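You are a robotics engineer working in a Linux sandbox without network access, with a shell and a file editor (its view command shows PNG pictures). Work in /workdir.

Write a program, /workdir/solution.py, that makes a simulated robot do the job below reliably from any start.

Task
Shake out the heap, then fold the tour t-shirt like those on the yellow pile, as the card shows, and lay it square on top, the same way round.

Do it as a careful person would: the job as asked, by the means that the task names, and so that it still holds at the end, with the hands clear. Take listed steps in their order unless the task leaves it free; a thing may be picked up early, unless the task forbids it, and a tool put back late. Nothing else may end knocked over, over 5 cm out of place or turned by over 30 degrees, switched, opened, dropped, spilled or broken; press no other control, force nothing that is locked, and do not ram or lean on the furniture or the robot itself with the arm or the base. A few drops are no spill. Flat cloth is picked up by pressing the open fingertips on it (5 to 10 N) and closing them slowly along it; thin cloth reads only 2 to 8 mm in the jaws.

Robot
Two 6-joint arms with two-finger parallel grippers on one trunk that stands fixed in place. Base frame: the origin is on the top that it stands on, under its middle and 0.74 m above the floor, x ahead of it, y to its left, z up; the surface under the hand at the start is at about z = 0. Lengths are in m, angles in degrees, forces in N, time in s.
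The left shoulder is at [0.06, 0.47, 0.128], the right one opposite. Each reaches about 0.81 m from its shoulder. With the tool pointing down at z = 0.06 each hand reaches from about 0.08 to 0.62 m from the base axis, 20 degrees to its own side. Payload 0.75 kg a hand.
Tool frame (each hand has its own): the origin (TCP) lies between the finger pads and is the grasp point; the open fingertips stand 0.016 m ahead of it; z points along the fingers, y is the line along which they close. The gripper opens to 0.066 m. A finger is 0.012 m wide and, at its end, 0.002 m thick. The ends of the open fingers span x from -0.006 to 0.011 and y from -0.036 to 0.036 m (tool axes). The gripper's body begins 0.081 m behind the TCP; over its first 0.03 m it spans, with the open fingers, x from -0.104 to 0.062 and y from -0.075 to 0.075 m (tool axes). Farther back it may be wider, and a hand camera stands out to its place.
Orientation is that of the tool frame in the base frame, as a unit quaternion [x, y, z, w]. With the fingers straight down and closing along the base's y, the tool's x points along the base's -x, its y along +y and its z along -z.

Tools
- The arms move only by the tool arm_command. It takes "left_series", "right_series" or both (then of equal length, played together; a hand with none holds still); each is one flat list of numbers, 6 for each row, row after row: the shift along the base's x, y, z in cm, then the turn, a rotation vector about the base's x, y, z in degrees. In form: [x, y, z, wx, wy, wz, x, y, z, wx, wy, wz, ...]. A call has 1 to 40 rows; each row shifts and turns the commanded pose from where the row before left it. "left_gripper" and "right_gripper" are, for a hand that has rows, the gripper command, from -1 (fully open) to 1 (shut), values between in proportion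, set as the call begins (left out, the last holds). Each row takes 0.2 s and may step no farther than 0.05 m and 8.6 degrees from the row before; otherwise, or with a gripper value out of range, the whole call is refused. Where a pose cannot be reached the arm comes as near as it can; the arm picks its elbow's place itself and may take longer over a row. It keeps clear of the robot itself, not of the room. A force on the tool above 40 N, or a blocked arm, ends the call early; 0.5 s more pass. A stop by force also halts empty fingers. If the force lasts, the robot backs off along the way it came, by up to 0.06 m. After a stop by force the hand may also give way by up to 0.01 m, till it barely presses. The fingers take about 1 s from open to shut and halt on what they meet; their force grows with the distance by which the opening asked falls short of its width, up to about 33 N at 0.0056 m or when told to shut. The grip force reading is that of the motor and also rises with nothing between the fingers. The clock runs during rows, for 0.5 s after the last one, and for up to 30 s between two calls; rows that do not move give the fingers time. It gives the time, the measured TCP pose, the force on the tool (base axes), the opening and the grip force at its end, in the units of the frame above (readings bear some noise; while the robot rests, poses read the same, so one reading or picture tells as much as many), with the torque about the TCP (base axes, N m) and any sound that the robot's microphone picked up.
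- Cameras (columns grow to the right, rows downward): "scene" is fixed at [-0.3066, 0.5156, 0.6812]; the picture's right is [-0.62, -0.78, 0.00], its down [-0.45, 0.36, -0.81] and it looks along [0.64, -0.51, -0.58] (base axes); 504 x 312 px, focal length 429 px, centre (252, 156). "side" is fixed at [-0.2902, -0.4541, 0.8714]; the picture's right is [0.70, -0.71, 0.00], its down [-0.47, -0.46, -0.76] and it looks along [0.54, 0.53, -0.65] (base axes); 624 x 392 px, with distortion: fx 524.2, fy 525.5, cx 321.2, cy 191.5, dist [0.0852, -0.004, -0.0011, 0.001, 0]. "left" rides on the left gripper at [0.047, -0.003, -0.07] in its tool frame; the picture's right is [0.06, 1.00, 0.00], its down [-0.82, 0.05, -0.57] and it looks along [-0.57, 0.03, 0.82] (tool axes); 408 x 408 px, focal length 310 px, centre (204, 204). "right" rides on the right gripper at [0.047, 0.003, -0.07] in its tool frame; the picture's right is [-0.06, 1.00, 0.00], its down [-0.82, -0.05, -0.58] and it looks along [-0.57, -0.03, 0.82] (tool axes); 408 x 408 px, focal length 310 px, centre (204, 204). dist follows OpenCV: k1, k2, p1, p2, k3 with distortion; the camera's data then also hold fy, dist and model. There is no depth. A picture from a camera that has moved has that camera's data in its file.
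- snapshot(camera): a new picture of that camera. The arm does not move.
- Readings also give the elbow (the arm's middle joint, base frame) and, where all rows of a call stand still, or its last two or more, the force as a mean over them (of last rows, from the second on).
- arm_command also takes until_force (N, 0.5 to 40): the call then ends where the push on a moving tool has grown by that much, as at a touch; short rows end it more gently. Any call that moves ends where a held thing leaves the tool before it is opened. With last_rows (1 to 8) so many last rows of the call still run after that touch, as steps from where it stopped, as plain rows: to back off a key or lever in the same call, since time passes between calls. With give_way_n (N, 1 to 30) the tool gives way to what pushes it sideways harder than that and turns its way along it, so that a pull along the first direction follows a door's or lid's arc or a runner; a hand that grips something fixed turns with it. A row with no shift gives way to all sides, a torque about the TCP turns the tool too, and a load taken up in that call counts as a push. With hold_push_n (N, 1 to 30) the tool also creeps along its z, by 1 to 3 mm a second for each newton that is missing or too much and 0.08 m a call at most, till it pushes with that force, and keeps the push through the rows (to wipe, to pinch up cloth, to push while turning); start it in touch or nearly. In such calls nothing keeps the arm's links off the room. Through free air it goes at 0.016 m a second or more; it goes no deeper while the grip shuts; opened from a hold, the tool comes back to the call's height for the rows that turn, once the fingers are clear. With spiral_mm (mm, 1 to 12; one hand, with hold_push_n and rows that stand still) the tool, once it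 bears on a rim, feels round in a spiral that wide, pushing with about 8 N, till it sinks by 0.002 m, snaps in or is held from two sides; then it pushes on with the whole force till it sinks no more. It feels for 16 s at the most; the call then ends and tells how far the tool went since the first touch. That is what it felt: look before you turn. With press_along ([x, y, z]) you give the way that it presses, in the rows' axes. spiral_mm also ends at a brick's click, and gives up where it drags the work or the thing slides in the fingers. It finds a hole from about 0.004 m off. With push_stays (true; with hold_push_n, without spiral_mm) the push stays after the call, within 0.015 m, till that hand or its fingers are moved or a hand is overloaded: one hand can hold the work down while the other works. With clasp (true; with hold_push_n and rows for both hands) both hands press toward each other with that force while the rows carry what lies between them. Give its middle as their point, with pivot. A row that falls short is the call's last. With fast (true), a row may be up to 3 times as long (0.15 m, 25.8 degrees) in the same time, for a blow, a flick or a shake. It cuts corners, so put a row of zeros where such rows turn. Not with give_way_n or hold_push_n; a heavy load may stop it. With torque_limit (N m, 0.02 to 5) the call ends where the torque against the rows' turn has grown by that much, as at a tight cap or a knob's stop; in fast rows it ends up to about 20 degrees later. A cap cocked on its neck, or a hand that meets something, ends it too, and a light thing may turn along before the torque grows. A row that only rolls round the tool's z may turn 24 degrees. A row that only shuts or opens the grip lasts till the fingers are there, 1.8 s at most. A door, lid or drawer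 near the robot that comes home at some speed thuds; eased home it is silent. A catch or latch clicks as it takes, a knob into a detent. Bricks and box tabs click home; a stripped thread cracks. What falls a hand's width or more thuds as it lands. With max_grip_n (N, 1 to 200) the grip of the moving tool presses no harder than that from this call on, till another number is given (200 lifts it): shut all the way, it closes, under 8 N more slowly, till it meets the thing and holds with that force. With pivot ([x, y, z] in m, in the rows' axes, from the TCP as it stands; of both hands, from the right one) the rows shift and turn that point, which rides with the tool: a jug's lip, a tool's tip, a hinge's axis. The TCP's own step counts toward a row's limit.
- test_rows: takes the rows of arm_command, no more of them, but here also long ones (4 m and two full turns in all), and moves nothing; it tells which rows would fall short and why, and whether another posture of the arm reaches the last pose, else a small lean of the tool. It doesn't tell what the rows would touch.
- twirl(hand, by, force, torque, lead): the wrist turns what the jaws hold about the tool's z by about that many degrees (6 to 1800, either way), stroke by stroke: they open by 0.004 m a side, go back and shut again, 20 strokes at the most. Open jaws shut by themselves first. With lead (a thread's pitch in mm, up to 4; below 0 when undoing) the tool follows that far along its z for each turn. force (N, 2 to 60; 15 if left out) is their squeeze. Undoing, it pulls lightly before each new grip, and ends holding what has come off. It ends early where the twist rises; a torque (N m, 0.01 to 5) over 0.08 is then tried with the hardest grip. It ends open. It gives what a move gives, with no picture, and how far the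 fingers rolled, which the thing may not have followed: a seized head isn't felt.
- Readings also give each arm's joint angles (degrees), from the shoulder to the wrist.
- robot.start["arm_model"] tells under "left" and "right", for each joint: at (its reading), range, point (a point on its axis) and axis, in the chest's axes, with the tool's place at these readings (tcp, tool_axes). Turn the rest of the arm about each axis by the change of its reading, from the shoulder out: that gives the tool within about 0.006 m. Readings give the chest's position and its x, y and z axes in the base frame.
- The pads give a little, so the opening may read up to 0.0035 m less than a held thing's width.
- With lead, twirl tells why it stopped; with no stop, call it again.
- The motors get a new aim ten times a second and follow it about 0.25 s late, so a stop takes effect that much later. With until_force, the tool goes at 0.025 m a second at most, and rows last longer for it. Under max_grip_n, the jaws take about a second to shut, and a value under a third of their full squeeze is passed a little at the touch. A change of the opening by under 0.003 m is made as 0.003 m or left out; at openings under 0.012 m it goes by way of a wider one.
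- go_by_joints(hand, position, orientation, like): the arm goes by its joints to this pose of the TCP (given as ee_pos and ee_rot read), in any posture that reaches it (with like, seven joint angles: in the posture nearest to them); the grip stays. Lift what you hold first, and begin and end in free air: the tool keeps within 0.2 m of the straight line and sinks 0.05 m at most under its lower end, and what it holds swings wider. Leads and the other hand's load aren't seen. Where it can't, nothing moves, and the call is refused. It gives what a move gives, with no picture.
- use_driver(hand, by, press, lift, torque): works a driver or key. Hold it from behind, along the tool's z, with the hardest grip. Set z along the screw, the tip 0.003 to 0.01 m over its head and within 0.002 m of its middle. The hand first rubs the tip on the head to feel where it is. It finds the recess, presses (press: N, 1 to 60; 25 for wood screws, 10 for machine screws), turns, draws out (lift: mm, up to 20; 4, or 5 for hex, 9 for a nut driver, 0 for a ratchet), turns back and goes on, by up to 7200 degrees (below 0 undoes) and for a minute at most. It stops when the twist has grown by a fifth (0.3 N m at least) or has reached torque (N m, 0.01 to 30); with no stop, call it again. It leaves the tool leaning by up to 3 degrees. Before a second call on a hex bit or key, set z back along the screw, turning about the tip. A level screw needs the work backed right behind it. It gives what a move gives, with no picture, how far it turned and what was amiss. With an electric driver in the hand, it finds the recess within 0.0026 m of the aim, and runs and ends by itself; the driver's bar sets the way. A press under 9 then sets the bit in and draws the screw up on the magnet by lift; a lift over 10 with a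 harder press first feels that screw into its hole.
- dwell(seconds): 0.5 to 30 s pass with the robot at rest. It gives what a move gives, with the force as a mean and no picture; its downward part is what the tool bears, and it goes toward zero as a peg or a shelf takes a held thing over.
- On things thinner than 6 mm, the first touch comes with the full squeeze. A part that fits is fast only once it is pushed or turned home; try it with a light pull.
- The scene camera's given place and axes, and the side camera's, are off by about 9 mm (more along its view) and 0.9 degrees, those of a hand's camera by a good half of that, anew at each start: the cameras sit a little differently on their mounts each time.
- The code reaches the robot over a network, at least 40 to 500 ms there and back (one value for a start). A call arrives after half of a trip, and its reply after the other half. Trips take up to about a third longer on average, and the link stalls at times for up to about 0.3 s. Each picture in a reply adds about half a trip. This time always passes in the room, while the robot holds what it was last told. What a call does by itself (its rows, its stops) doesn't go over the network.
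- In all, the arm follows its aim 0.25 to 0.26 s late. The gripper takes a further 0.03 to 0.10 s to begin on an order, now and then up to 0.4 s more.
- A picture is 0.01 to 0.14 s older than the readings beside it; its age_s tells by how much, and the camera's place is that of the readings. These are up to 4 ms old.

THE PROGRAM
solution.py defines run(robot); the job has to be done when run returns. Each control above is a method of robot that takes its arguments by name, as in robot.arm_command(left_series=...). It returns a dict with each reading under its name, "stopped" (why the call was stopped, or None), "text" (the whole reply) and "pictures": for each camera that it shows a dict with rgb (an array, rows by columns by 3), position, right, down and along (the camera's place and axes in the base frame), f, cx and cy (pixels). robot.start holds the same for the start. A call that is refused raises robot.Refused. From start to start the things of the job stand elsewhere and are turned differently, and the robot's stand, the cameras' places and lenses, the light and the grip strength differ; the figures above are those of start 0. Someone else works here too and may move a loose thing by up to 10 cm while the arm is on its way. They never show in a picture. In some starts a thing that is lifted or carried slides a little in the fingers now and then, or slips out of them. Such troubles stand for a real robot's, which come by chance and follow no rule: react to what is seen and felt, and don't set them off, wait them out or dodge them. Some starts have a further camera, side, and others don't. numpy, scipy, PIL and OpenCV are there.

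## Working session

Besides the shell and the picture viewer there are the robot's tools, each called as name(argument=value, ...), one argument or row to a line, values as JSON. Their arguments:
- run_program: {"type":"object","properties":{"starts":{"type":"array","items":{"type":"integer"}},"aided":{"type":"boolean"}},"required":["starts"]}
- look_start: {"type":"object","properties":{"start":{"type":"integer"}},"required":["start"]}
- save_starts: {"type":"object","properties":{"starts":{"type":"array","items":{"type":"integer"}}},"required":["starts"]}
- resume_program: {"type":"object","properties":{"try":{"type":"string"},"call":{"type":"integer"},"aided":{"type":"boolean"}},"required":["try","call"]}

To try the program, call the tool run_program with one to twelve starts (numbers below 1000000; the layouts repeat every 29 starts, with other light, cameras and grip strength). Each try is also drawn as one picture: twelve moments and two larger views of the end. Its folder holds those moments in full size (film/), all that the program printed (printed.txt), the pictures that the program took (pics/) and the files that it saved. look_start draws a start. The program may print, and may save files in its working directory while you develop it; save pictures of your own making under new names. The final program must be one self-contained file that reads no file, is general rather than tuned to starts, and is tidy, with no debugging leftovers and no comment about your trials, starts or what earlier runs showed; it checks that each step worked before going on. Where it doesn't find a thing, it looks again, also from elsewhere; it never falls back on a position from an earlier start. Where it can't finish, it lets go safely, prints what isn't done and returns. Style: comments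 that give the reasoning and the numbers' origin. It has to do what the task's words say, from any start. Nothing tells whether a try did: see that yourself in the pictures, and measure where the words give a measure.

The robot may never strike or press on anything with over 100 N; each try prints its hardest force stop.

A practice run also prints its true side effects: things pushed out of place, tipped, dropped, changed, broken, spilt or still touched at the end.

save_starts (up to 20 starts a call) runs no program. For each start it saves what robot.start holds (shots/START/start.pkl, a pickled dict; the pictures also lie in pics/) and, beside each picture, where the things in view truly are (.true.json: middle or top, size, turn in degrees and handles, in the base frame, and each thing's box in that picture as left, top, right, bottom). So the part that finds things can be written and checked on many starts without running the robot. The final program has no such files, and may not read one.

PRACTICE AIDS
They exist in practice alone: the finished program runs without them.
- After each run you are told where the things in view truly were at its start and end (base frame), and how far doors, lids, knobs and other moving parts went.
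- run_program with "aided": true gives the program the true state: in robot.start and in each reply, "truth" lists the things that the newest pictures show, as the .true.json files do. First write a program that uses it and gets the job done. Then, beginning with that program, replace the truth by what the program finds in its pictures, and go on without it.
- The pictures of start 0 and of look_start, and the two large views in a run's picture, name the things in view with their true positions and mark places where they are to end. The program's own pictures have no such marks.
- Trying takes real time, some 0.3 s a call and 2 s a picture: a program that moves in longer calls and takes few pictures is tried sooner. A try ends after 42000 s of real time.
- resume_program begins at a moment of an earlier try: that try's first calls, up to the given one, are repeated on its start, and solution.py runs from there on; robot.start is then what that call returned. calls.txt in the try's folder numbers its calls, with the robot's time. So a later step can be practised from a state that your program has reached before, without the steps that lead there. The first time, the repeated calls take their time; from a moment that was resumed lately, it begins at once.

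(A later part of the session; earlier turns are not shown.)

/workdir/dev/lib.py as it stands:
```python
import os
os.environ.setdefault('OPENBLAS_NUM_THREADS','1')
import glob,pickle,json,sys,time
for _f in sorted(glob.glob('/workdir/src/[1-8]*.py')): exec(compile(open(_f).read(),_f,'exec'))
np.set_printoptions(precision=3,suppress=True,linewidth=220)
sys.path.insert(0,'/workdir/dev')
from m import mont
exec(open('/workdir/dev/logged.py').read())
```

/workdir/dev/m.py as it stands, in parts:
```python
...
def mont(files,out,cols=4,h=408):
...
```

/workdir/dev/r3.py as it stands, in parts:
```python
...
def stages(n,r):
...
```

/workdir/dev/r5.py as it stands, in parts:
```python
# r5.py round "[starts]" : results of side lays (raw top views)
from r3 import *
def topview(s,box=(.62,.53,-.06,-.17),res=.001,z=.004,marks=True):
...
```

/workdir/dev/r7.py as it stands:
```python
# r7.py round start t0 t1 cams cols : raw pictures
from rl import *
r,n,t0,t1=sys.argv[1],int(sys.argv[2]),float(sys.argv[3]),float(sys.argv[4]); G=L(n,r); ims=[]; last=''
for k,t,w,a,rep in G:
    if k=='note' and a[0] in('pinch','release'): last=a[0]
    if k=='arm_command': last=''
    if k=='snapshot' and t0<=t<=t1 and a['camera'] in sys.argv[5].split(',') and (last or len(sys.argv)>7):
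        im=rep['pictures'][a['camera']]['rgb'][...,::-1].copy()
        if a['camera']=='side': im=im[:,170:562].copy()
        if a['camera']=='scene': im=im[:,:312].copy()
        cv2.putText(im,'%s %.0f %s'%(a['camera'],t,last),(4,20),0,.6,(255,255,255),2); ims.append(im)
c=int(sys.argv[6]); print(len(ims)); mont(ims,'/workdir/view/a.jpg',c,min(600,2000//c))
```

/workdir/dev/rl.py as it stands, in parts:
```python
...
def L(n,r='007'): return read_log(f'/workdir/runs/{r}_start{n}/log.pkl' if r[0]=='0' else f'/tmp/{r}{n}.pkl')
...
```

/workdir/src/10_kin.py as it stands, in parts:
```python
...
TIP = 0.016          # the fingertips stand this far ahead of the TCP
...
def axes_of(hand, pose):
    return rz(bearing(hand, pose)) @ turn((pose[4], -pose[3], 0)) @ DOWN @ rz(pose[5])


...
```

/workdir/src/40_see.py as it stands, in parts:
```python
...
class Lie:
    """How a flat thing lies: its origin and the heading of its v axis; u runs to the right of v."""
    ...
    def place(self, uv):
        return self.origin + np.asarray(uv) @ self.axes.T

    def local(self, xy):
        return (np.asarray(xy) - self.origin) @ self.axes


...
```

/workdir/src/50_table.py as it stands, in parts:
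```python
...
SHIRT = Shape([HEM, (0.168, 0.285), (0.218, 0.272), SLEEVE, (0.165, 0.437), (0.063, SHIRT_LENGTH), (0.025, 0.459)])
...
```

View /workdir/view/a.jpg

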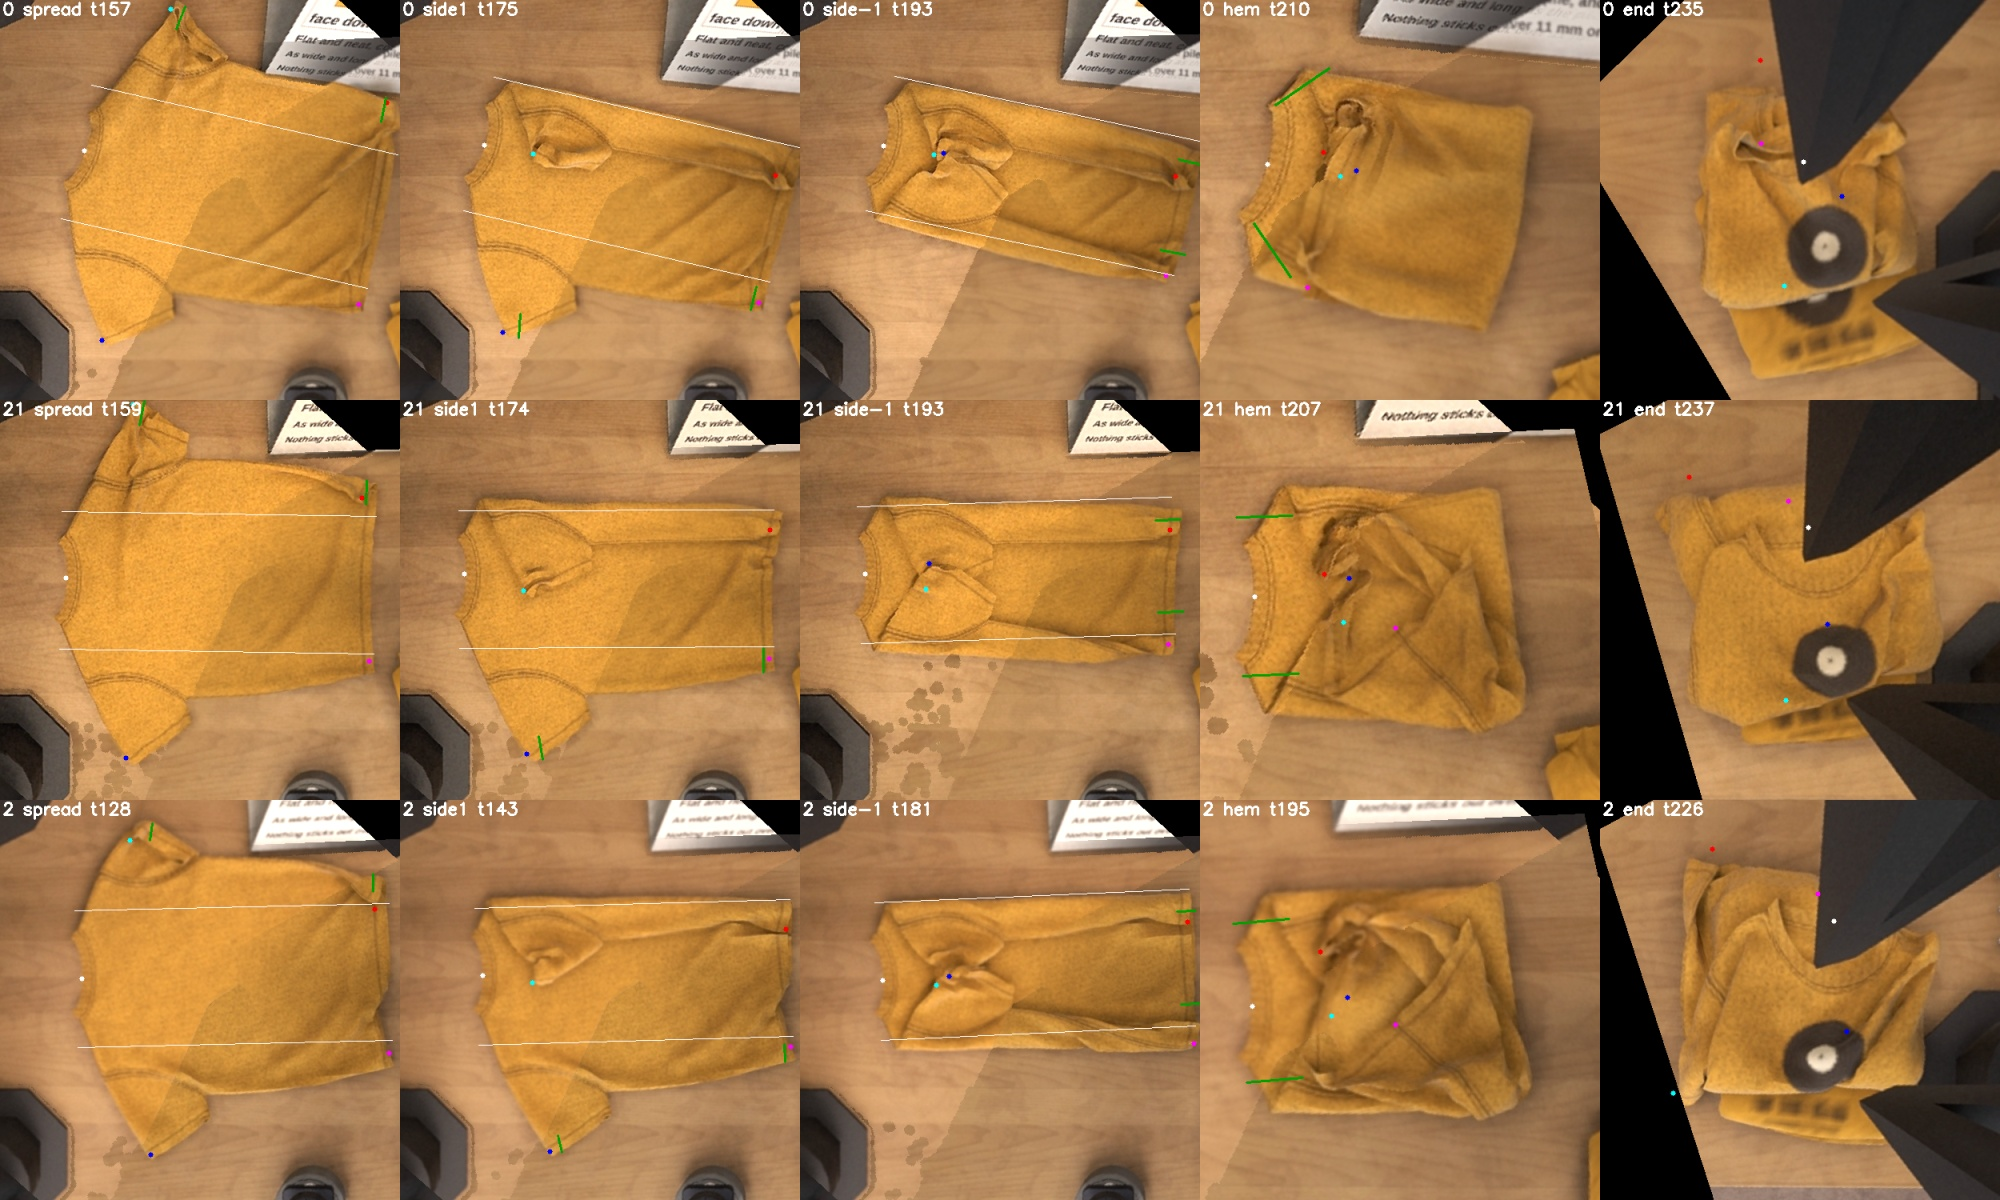

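```bash
cd /workdir/dev; cat > q2.py <<'E'
from r3 import *
for n in (0,21,2):
    for s in stages(n,'009'):
        if s['stage']!='spread' or s['tr']['lies_open']>.9:
            t=s['tr']; print(n,s['stage'],{k:(np.round(v,3).tolist() if not isinstance(v,str) else v) for k,v in t.items() if k not in('name','box')})
E
python3 q2.py; python3 - <<'E'
import json,glob
for t in json.load(open(glob.glob('/workdir/shots/0/pics/*scene.true.json')[0]))['things']: print(t)
E
ls /workdir/runs/009_start21 /workdir/runs/009_start21/film; tail -5 /workdir/runs/009_start21/calls.txt | cut -c1-300
```

```text
0 spread {'centre': [0.329, 0.14, 0.004], 'corners': [[0.592, 0.212, 0.006], [0.09, 0.318, 0.001], [0.134, -0.07, 0.011], [0.445, -0.12, 0.008]], 'top_z': 0.033, 'own_corners': [[0.446, -0.11, 0.009], [0.144, -0.068, 0.008], [0.09, 0.318, 0.001], [0.587, 0.214, 0.027]], 'lies_open': 0.92, 'neck': [0.374, 0.344, 0.003]}
0 side1 {'centre': [0.309, 0.142, 0.006], 'corners': [[0.469, 0.316, 0.006], [0.102, 0.316, 0.002], [0.136, -0.07, 0.011], [0.372, -0.13, 0.01]], 'top_z': 0.03, 'own_corners': [[0.337, -0.093, 0.02], [0.147, -0.068, 0.008], [0.102, 0.316, 0.002], [0.369, 0.271, 0.028]], 'lies_open': 0.74, 'neck': [0.383, 0.344, 0.005]}
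0 side-1 {'centre': [0.329, 0.136, 0.007], 'corners': [[0.472, 0.311, 0.012], [0.271, 0.362, 0.007], [0.177, -0.077, 0.021], [0.371, -0.131, 0.01]], 'top_z': 0.033, 'own_corners': [[0.336, -0.093, 0.02], [0.187, -0.078, 0.026], [0.371, 0.255, 0.027], [0.368, 0.269, 0.026]], 'lies_open': 0.57, 'neck': [0.381, 0.345, 0.005]}
0 hem {'centre': [0.315, 0.039, 0.011], 'corners': [[0.444, 0.136, 0.011], [0.239, 0.189, 0.008], [0.184, -0.046, 0.024], [0.396, -0.091, 0.015]], 'top_z': 0.039, 'own_corners': [[0.363, 0.116, 0.011], [0.228, 0.132, 0.014], [0.345, 0.083, 0.02], [0.339, 0.099, 0.022]], 'lies_open': 0.32, 'neck': [0.351, 0.172, 0.004]}
0 end {'centre': [0.115, -0.216, 0.054], 'corners': [[0.203, -0.29, 0.062], [0.241, -0.114, 0.012], [0.019, -0.125, 0.052], [0.049, -0.329, 0.046]], 'top_z': 0.098, 'own_corners': [[0.255, -0.176, 0.005], [0.172, -0.177, 0.002], [0.119, -0.258, 0.052], [0.029, -0.2, 0.053]], 'lies_open': 0.24, 'neck': [0.153, -0.219, 0.076]}
21 spread {'centre': [0.338, 0.16, 0.004], 'corners': [[0.605, 0.267, 0.005], [0.064, 0.281, 0.004], [0.196, -0.09, 0.012], [0.474, -0.095, 0.004]], 'top_z': 0.024, 'own_corners': [[0.454, -0.072, 0.021], [0.209, -0.083, 0.002], [0.064, 0.281, 0.004], [0.594, 0.271, 0.013]], 'lies_open': 0.93, 'neck': [0.334, 0.372, 0.003]}
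21 side1 {'centre': [0.315, 0.158, 0.005], 'corners': [[0.431, -0.101, 0.015], [0.45, 0.355, 0.006], [0.069, 0.28, 0.004], [0.2, -0.09, 0.012]], 'top_z': 0.032, 'own_corners': [[0.405, -0.085, 0.014], [0.212, -0.083, 0.002], [0.069, 0.28, 0.004], [0.314, 0.285, 0.016]], 'lies_open': 0.76, 'neck': [0.339, 0.374, 0.003]}
21 side-1 {'centre': [0.336, 0.156, 0.007], 'corners': [[0.457, 0.347, 0.012], [0.228, 0.362, 0.007], [0.224, -0.084, 0.009], [0.434, -0.1, 0.014]], 'top_z': 0.035, 'own_corners': [[0.406, -0.085, 0.014], [0.234, -0.082, 0.011], [0.355, 0.277, 0.028], [0.317, 0.282, 0.011]], 'lies_open': 0.6, 'neck': [0.34, 0.373, 0.003]}
21 hem {'centre': [0.355, 0.028, 0.011], 'corners': [[0.474, 0.146, 0.012], [0.246, 0.164, 0.007], [0.249, -0.094, 0.026], [0.467, -0.067, 0.012]], 'top_z': 0.048, 'own_corners': [[0.381, 0.104, 0.021], [0.328, 0.033, 0.013], [0.377, 0.079, 0.016], [0.333, 0.085, 0.01]], 'lies_open': 0.33, 'neck': [0.359, 0.174, 0.003]}
21 end {'centre': [0.149, -0.22, 0.051], 'corners': [[0.277, -0.286, 0.033], [0.256, -0.057, 0.002], [0.046, -0.108, 0.029], [0.089, -0.349, 0.065]], 'top_z': 0.094, 'own_corners': [[0.272, -0.109, 0.007], [0.248, -0.208, 0.056], [0.125, -0.247, 0.054], [0.049, -0.206, 0.055]], 'lies_open': 0.31, 'neck': [0.222, -0.228, 0.064]}
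2 spread {'centre': [0.333, 0.143, 0.004], 'corners': [[0.569, 0.276, 0.01], [0.078, 0.266, 0.002], [0.162, -0.105, 0.002], [0.474, -0.099, 0.018]], 'top_z': 0.031, 'own_corners': [[0.162, -0.105, 0.002], [0.444, -0.095, 0.022], [0.54, 0.28, 0.021], [0.078, 0.266, 0.002]], 'lies_open': 0.94, 'neck': [0.338, 0.353, 0.002]}
2 spread {'centre': [0.335, 0.136, 0.005], 'corners': [[0.475, -0.106, 0.007], [0.548, 0.281, 0.004], [0.061, 0.238, 0.004], [0.201, -0.12, 0.003]], 'top_z': 0.038, 'own_corners': [[0.437, -0.092, 0.017], [0.221, -0.113, 0.002], [0.068, 0.245, 0.001], [0.54, 0.275, 0.026]], 'lies_open': 0.91, 'neck': [0.332, 0.348, 0.002]}
2 side1 {'centre': [0.316, 0.133, 0.006], 'corners': [[0.444, -0.115, 0.012], [0.445, 0.339, 0.012], [0.065, 0.239, 0.003], [0.211, -0.124, 0.004]], 'top_z': 0.027, 'own_corners': [[0.407, -0.108, 0.007], [0.23, -0.116, 0.002], [0.073, 0.246, 0.001], [0.327, 0.272, 0.015]], 'lies_open': 0.75, 'neck': [0.337, 0.347, 0.002]}
2 side-1 {'centre': [0.312, 0.131, 0.006], 'corners': [[0.449, -0.114, 0.012], [0.437, 0.341, 0.013], [0.073, 0.246, 0.006], [0.21, -0.132, 0.005]], 'top_z': 0.026, 'own_corners': [[0.412, -0.109, 0.007], [0.227, -0.126, 0.002], [0.073, 0.246, 0.006], [0.318, 0.268, 0.014]], 'lies_open': 0.75, 'neck': [0.328, 0.346, 0.002]}
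2 side-1 {'centre': [0.337, 0.131, 0.007], 'corners': [[0.456, -0.113, 0.012], [0.44, 0.34, 0.012], [0.223, 0.326, 0.01], [0.227, -0.119, 0.002]], 'top_z': 0.037, 'own_corners': [[0.418, -0.111, 0.007], [0.235, -0.12, 0.006], [0.336, 0.247, 0.037], [0.323, 0.266, 0.014]], 'lies_open': 0.58, 'neck': [0.33, 0.346, 0.002]}
2 hem {'centre': [0.353, 0.031, 0.012], 'corners': [[0.467, -0.067, 0.013], [0.455, 0.166, 0.012], [0.238, 0.16, 0.011], [0.256, -0.094, 0.017]], 'top_z': 0.051, 'own_corners': [[0.402, 0.111, 0.026], [0.329, 0.036, 0.012], [0.356, 0.084, 0.029], [0.338, 0.1, 0.013]], 'lies_open': 0.33, 'neck': [0.347, 0.179, 0.002]}
2 end {'centre': [0.142, -0.234, 0.049], 'corners': [[0.203, -0.37, 0.055], [0.306, -0.108, 0.002], [0.033, -0.105, 0.013], [0.05, -0.342, 0.058]], 'top_z': 0.089, 'own_corners': [[0.293, -0.146, 0.013], [0.248, -0.252, 0.041], [0.111, -0.28, 0.052], [0.049, -0.107, 0.009]], 'lies_open': 0.32, 'neck': [0.221, -0.268, 0.062]}
{'name': 'tour t-shirt', 'centre': [0.127, 0.139, 0.035], 'corners': [[0.241, 0.109, 0.003], [0.075, 0.224, 0.061], [0.03, 0.14, 0.034], [0.144, 0.016, 0.005]], 'top_z': 0.104, 'own_corners': [[0.102, 0.199, 0.001], [0.149, 0.148, 0.001], [0.115, 0.033, 0.002], [0.087, 0.115, 0.001]], 'lies_open': 0.17, 'neck': [0.106, 0.124, 0.078], 'box': [222, 208, 313, 286]}
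{'name': 'orange patch plug', 'centre': [0.278, -0.539, 0.007], 'size': [0.014, 0.014, 0.068], 'yaw': 11.0, 'tilt': 90, 'foot_top_z': [0.0, 0.014], 'box': [396, 110, 410, 119]}
{'name': 'orange patch plug', 'centre': [0.242, -0.539, 0.007], 'size': [0.014, 0.014, 0.068], 'yaw': 172.0, 'tilt': 90, 'foot_top_z': [0.0, 0.014], 'box': [406, 114, 421, 124]}
{'name': 'red patch plug', 'centre': [0.203, -0.539, 0.007], 'size': [0.014, 0.014, 0.068], 'yaw': 8.0, 'tilt': 90, 'foot_top_z': [0.0, 0.014], 'box': [417, 120, 432, 129]}
{'name': 'orange patch lead', 'centre': [0.26, -0.65, 0.003], 'corners': [[0.276, -0.712, 0.002], [0.278, -0.571, 0.007], [0.242, -0.571, 0.007], [0.244, -0.712, 0.002]], 'top_z': 0.007, 'box': [410, 98, 445, 115]}
{'name': 'folding card', 'centre': [0.556, -0.136, 0.133], 'size': [0.42, 0.193, 0.265], 'yaw': -95.0, 'tilt': 0, 'foot_top_z': [0.0, 0.265], 'box': [159, 16, 317, 163]}
{'name': 'folded tour t-shirt', 'centre': [0.061, -0.228, 0.031], 'size': [0.215, 0.244, 0.021], 'yaw': -74.0, 'tilt': 0, 'foot_top_z': [0.021, 0.041], 'box': [342, 151, 464, 230]}
/workdir/runs/009_start21:
calls.txt
film
film.png
log.pkl
pics
printed.txt
solution.py

/workdir/runs/009_start21/film:
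00_0s.png
01_21s.png
02_36s.png
03_58s.png
04_72s.png
05_98s.png
06_120s.png
07_145s.png
08_169s.png
09_185s.png
10_207s.png
11_237s.png
151 235.5 s snapshot
152 236.6 s arm_command
153 236.8 s snapshot
154 236.9 s snapshot
155 237.1 s snapshot
```

```bash
cd /workdir/dev; python3 r7.py 009 2 130 230 left,right 5; python3 - <<'E'
from r3 import *
for n in (0,21,2):
    G=L(n,'009')
    for k,t,w,a,rep in G:
        if k=='note' and a[0]=='pile': pl=Lie(rep['origin'],rep['way']); print(n,'pile',rep['origin'],rep['way'],rep['size'],rep['truth']['folded tour t-shirt']['centre'],rep['truth']['folded tour t-shirt']['yaw'])
        if k=='note' and a[0]=='release': last=rep
        if k=='note' and a[0]=='lie' and 'size' in rep: print(rep)
        if k=='note' and a[0]=='look' and a[1]=='end':
            print('hands',{h:(pl.local((p[:3]+TIP*axes_of(h,p)[:,2])[:2]),p[2:]) for h,p in last['pose'].items()},last['w']); tr=rep['truth']; print('neck',pl.local(tr['neck'][:2]),'corners',pl.local(np.array(tr['corners'])[:,:2]).tolist())
E
```

```text
10
0 pile [ 0.063 -0.231] 13.538242546759747 (0.20621797442436218, 0.2302320897579193, np.float64(0.0420742672268413)) [0.061, -0.228, 0.031] -74.0
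{'lie': (array([0.352, 0.181]), np.float64(79.65966398681674)), 'size': np.float64(0.26151070078377525), 'guess': (array([0.343, 0.15 ]), np.float64(78.07898090162047))}
hands {'left': (array([-0.083,  0.102]), array([  0.075,  12.463, -44.778, -50.685])), 'right': (array([0.083, 0.102]), array([  0.075, -32.983,  30.613,  12.872]))} {'left': 0.0025, 'right': 0.0031}
neck [0.01  0.091] corners [[0.09043064414470996, 0.12255036509650309], [-0.0717834158032072, 0.20069509463863874], [-0.11305800389518485, -0.017711426275544513], [0.0922964592578844, -0.03630025257293959]]
21 pile [ 0.123 -0.235] 7.97015483631007 (0.20602107048034668, 0.22939032316207886, np.float64(0.0403498386282833)) [0.128, -0.231, 0.031] -80.0
{'lie': (array([0.359, 0.187]), np.float64(92.21568313711458)), 'size': np.float64(0.2680891441023222), 'guess': (array([0.345, 0.15 ]), np.float64(91.71700884628544))}
hands {'left': (array([-0.079,  0.08 ]), array([  0.073,  20.781, -44.885,   3.802])), 'right': (array([0.079, 0.08 ]), array([  0.074, -34.689,  28.664, -80.732]))} {'left': 0.0022, 'right': 0.0034}
neck [0.007 0.099] corners [[0.07178803330348746, 0.14509131735160355], [-0.15791172732932884, 0.15604667974756659], [-0.1365223890045302, -0.0589963303830287], [0.1081119163894226, -0.0498280903982645]]
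2 pile [ 0.121 -0.253] 352.1307056618216 (0.2071363925933838, 0.2310435026884079, np.float64(0.03810140995482647)) [0.12, -0.251, 0.031] -95.0
{'lie': (array([0.351, 0.189]), np.float64(94.90836356119698)), 'size': np.float64(0.27218618753886115), 'guess': (array([0.352, 0.15 ]), np.float64(92.60401546403091))}
hands {'left': (array([-0.079,  0.082]), array([  0.069,  34.881, -42.014,  20.67 ])), 'right': (array([0.079, 0.082]), array([  0.071, -27.689,  35.473, -68.294]))} {'left': 0.002, 'right': 0.0035}
neck [0.001 0.102] corners [[0.10478798417890671, 0.09776243375271404], [-0.16884686731715645, 0.1639210918915206], [-0.13444117682543089, -0.10691880262512479], [0.09799945647556205, -0.05763034565360498]]
```

View /workdir/view/a.jpg

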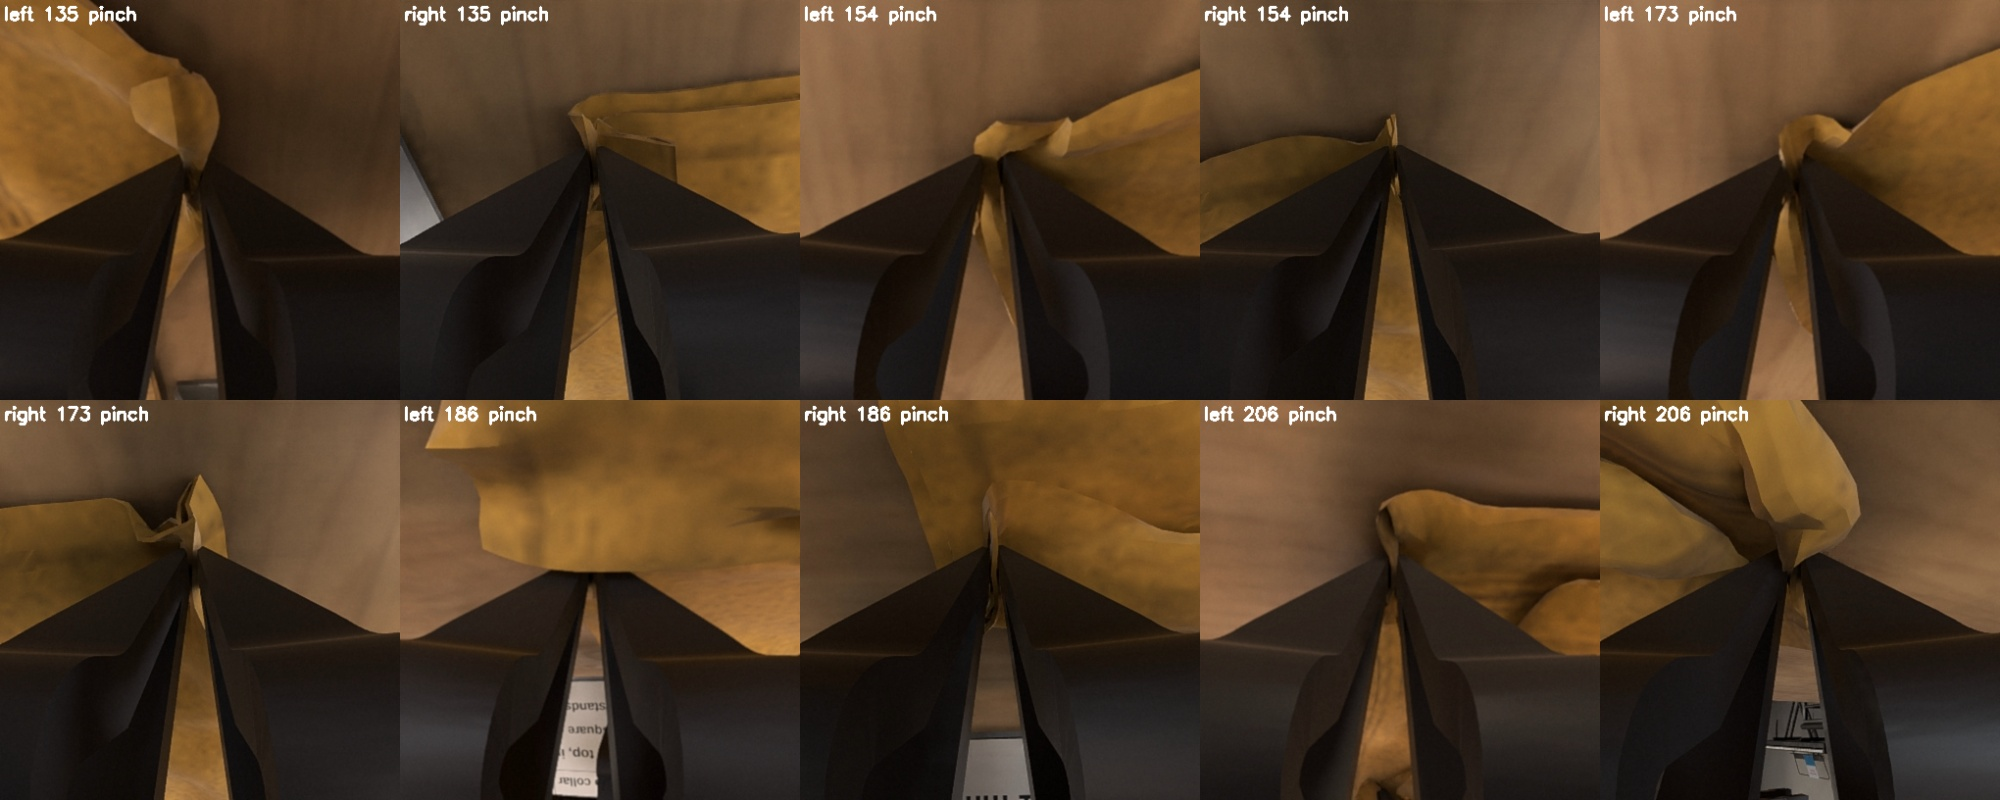

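```bash
cd /workdir/dev; python3 - <<'E'
from rl import *
for n in (21,2,0):
    G=L(n,'009'); o=[]; t0,w0=0,G[0][2]
    for k,t,w,a,r in G:
        if k=='note' and a[0] in('pinch','look','release'): o.append('%s@%.0f:%.0fx'%(a[0][0],t,(w-w0)/max(t-t0,.1))); t0,w0=t,w
    print(n,*o)
G=L(21,'009'); tp=0;wp=G[0][2]
for k,t,w,a,r in G:
    if 159<t<200 and k!='note': print(k,a.get('camera',''),len(a.get('left_series',a.get('right_series',[])))//6,'%.1f'%t,'dt %.1f wall %.0f'%(t-tp,w-wp))
    if k!='note': tp,wp=t,w
E
```

```text
21 p@23:8x r@30:55x l@35:30x p@42:16x p@58:33x r@66:27x l@71:32x r@71:1x l@76:12x p@82:8x p@98:29x r@106:25x l@111:30x p@120:25x r@130:26x l@135:17x p@145:21x r@154:26x l@159:13x p@166:13x r@169:27x l@174:13x p@185:16x r@188:28x l@193:13x p@198:11x r@203:24x l@207:18x p@218:11x r@226:15x l@237:10x
2 p@24:8x r@30:46x l@36:35x p@46:23x p@58:30x r@68:27x l@72:33x r@72:1x l@78:13x p@84:13x r@94:27x l@103:17x p@113:14x r@123:22x l@128:17x p@135:14x r@138:32x l@143:17x p@154:19x r@157:29x l@162:11x p@173:16x r@176:29x l@181:15x p@186:10x r@191:28x l@195:19x p@206:18x r@214:27x l@226:18x
0 p@22:21x r@28:64x l@33:30x p@40:11x p@55:28x r@63:24x l@67:25x r@67:1x l@73:10x p@82:20x p@94:24x r@102:25x l@106:30x p@115:31x r@124:25x l@133:19x p@144:19x r@152:27x l@157:13x p@167:16x r@170:28x l@175:10x p@186:15x r@188:25x l@193:12x p@200:9x r@204:20x l@210:9x p@221:10x r@229:14x l@235:8x
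arm_command  7 159.1 dt 2.0 wall 4
snapshot left 0 159.1 dt 0.0 wall 1
snapshot right 0 159.1 dt 0.0 wall 1
snapshot scene 0 159.1 dt 0.0 wall 1
snapshot side 0 159.1 dt 0.0 wall 1
arm_command  16 164.2 dt 5.1 wall 25
arm_command  1 166.3 dt 2.1 wall 66
snapshot left 0 166.3 dt 0.0 wall 7
snapshot right 0 166.3 dt 0.0 wall 5
snapshot side 0 166.3 dt 0.0 wall 6
arm_command  8 169.2 dt 2.9 wall 59
snapshot scene 0 169.2 dt 0.0 wall 4
snapshot side 0 169.2 dt 0.0 wall 5
arm_command  4 171.4 dt 2.2 wall 41
arm_command  11 174.2 dt 2.8 wall 11
snapshot left 0 174.2 dt 0.0 wall 1
snapshot right 0 174.2 dt 0.0 wall 1
snapshot scene 0 174.2 dt 0.0 wall 1
snapshot side 0 174.2 dt 0.0 wall 1
arm_command  16 179.2 dt 5.0 wall 21
arm_command  1 184.9 dt 5.7 wall 153
snapshot left 0 184.9 dt 0.0 wall 5
snapshot right 0 184.9 dt 0.0 wall 6
snapshot side 0 184.9 dt 0.0 wall 6
arm_command  8 187.7 dt 2.8 wall 62
snapshot scene 0 187.7 dt 0.0 wall 4
snapshot side 0 187.7 dt 0.0 wall 5
arm_command  4 189.9 dt 2.2 wall 47
arm_command  11 192.7 dt 2.8 wall 7
snapshot left 0 192.7 dt 0.0 wall 1
snapshot right 0 192.7 dt 0.0 wall 1
snapshot scene 0 192.7 dt 0.0 wall 1
snapshot side 0 192.7 dt 0.0 wall 1
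arm_command  11 196.5 dt 3.8 wall 21
arm_command  1 197.7 dt 1.2 wall 34
snapshot left 0 197.7 dt 0.0 wall 4
snapshot right 0 197.7 dt 0.0 wall 5
snapshot side 0 197.7 dt 0.0 wall 6
```

```bash
cd /workdir/dev; cat > r8.py <<'E'
# r8.py round "[starts]" cols : every look of the spreading, with the next spots
from r5 import *
c=int(sys.argv[3]); ims=[]
for n in eval(sys.argv[2]):
    row=[]
    S=[s for s in stages(n,sys.argv[1]) if s['stage']=='spread' and 'rep' in s][int(sys.argv[4]) if len(sys.argv)>4 else 0:]
    for s in S[:c]:
        im,q=topview(s,(.64,.56,-.06,-.2),res=.0025); r=s['rep']; cv2.polylines(im,[np.array([q(p) for p in s['lie'].place(SHIRT.corners)])],True,(255,255,255),1)
        cv2.putText(im,'%d t%.0f o%.2f m%.2f%s'%(n,s['t'],s['tr']['lies_open'] if s['tr'] else 0,r['matched'],'^'*bool(r['up'])),(3,16),0,.6,(255,255,255),2); row.append(im)
    ims+=(row+[im*0]*c)[:c]
mont(ims,'/workdir/view/a.jpg',c,min(280,int(2000/c*280/304)))
E
python3 r8.py 009 "[0,1,2,3,5,6]" 7; cp ../view/a.jpg ../view/b.jpg; python3 r8.py 009 "[8,11,18,21,23,28]" 7
```

```text
(no output)
```

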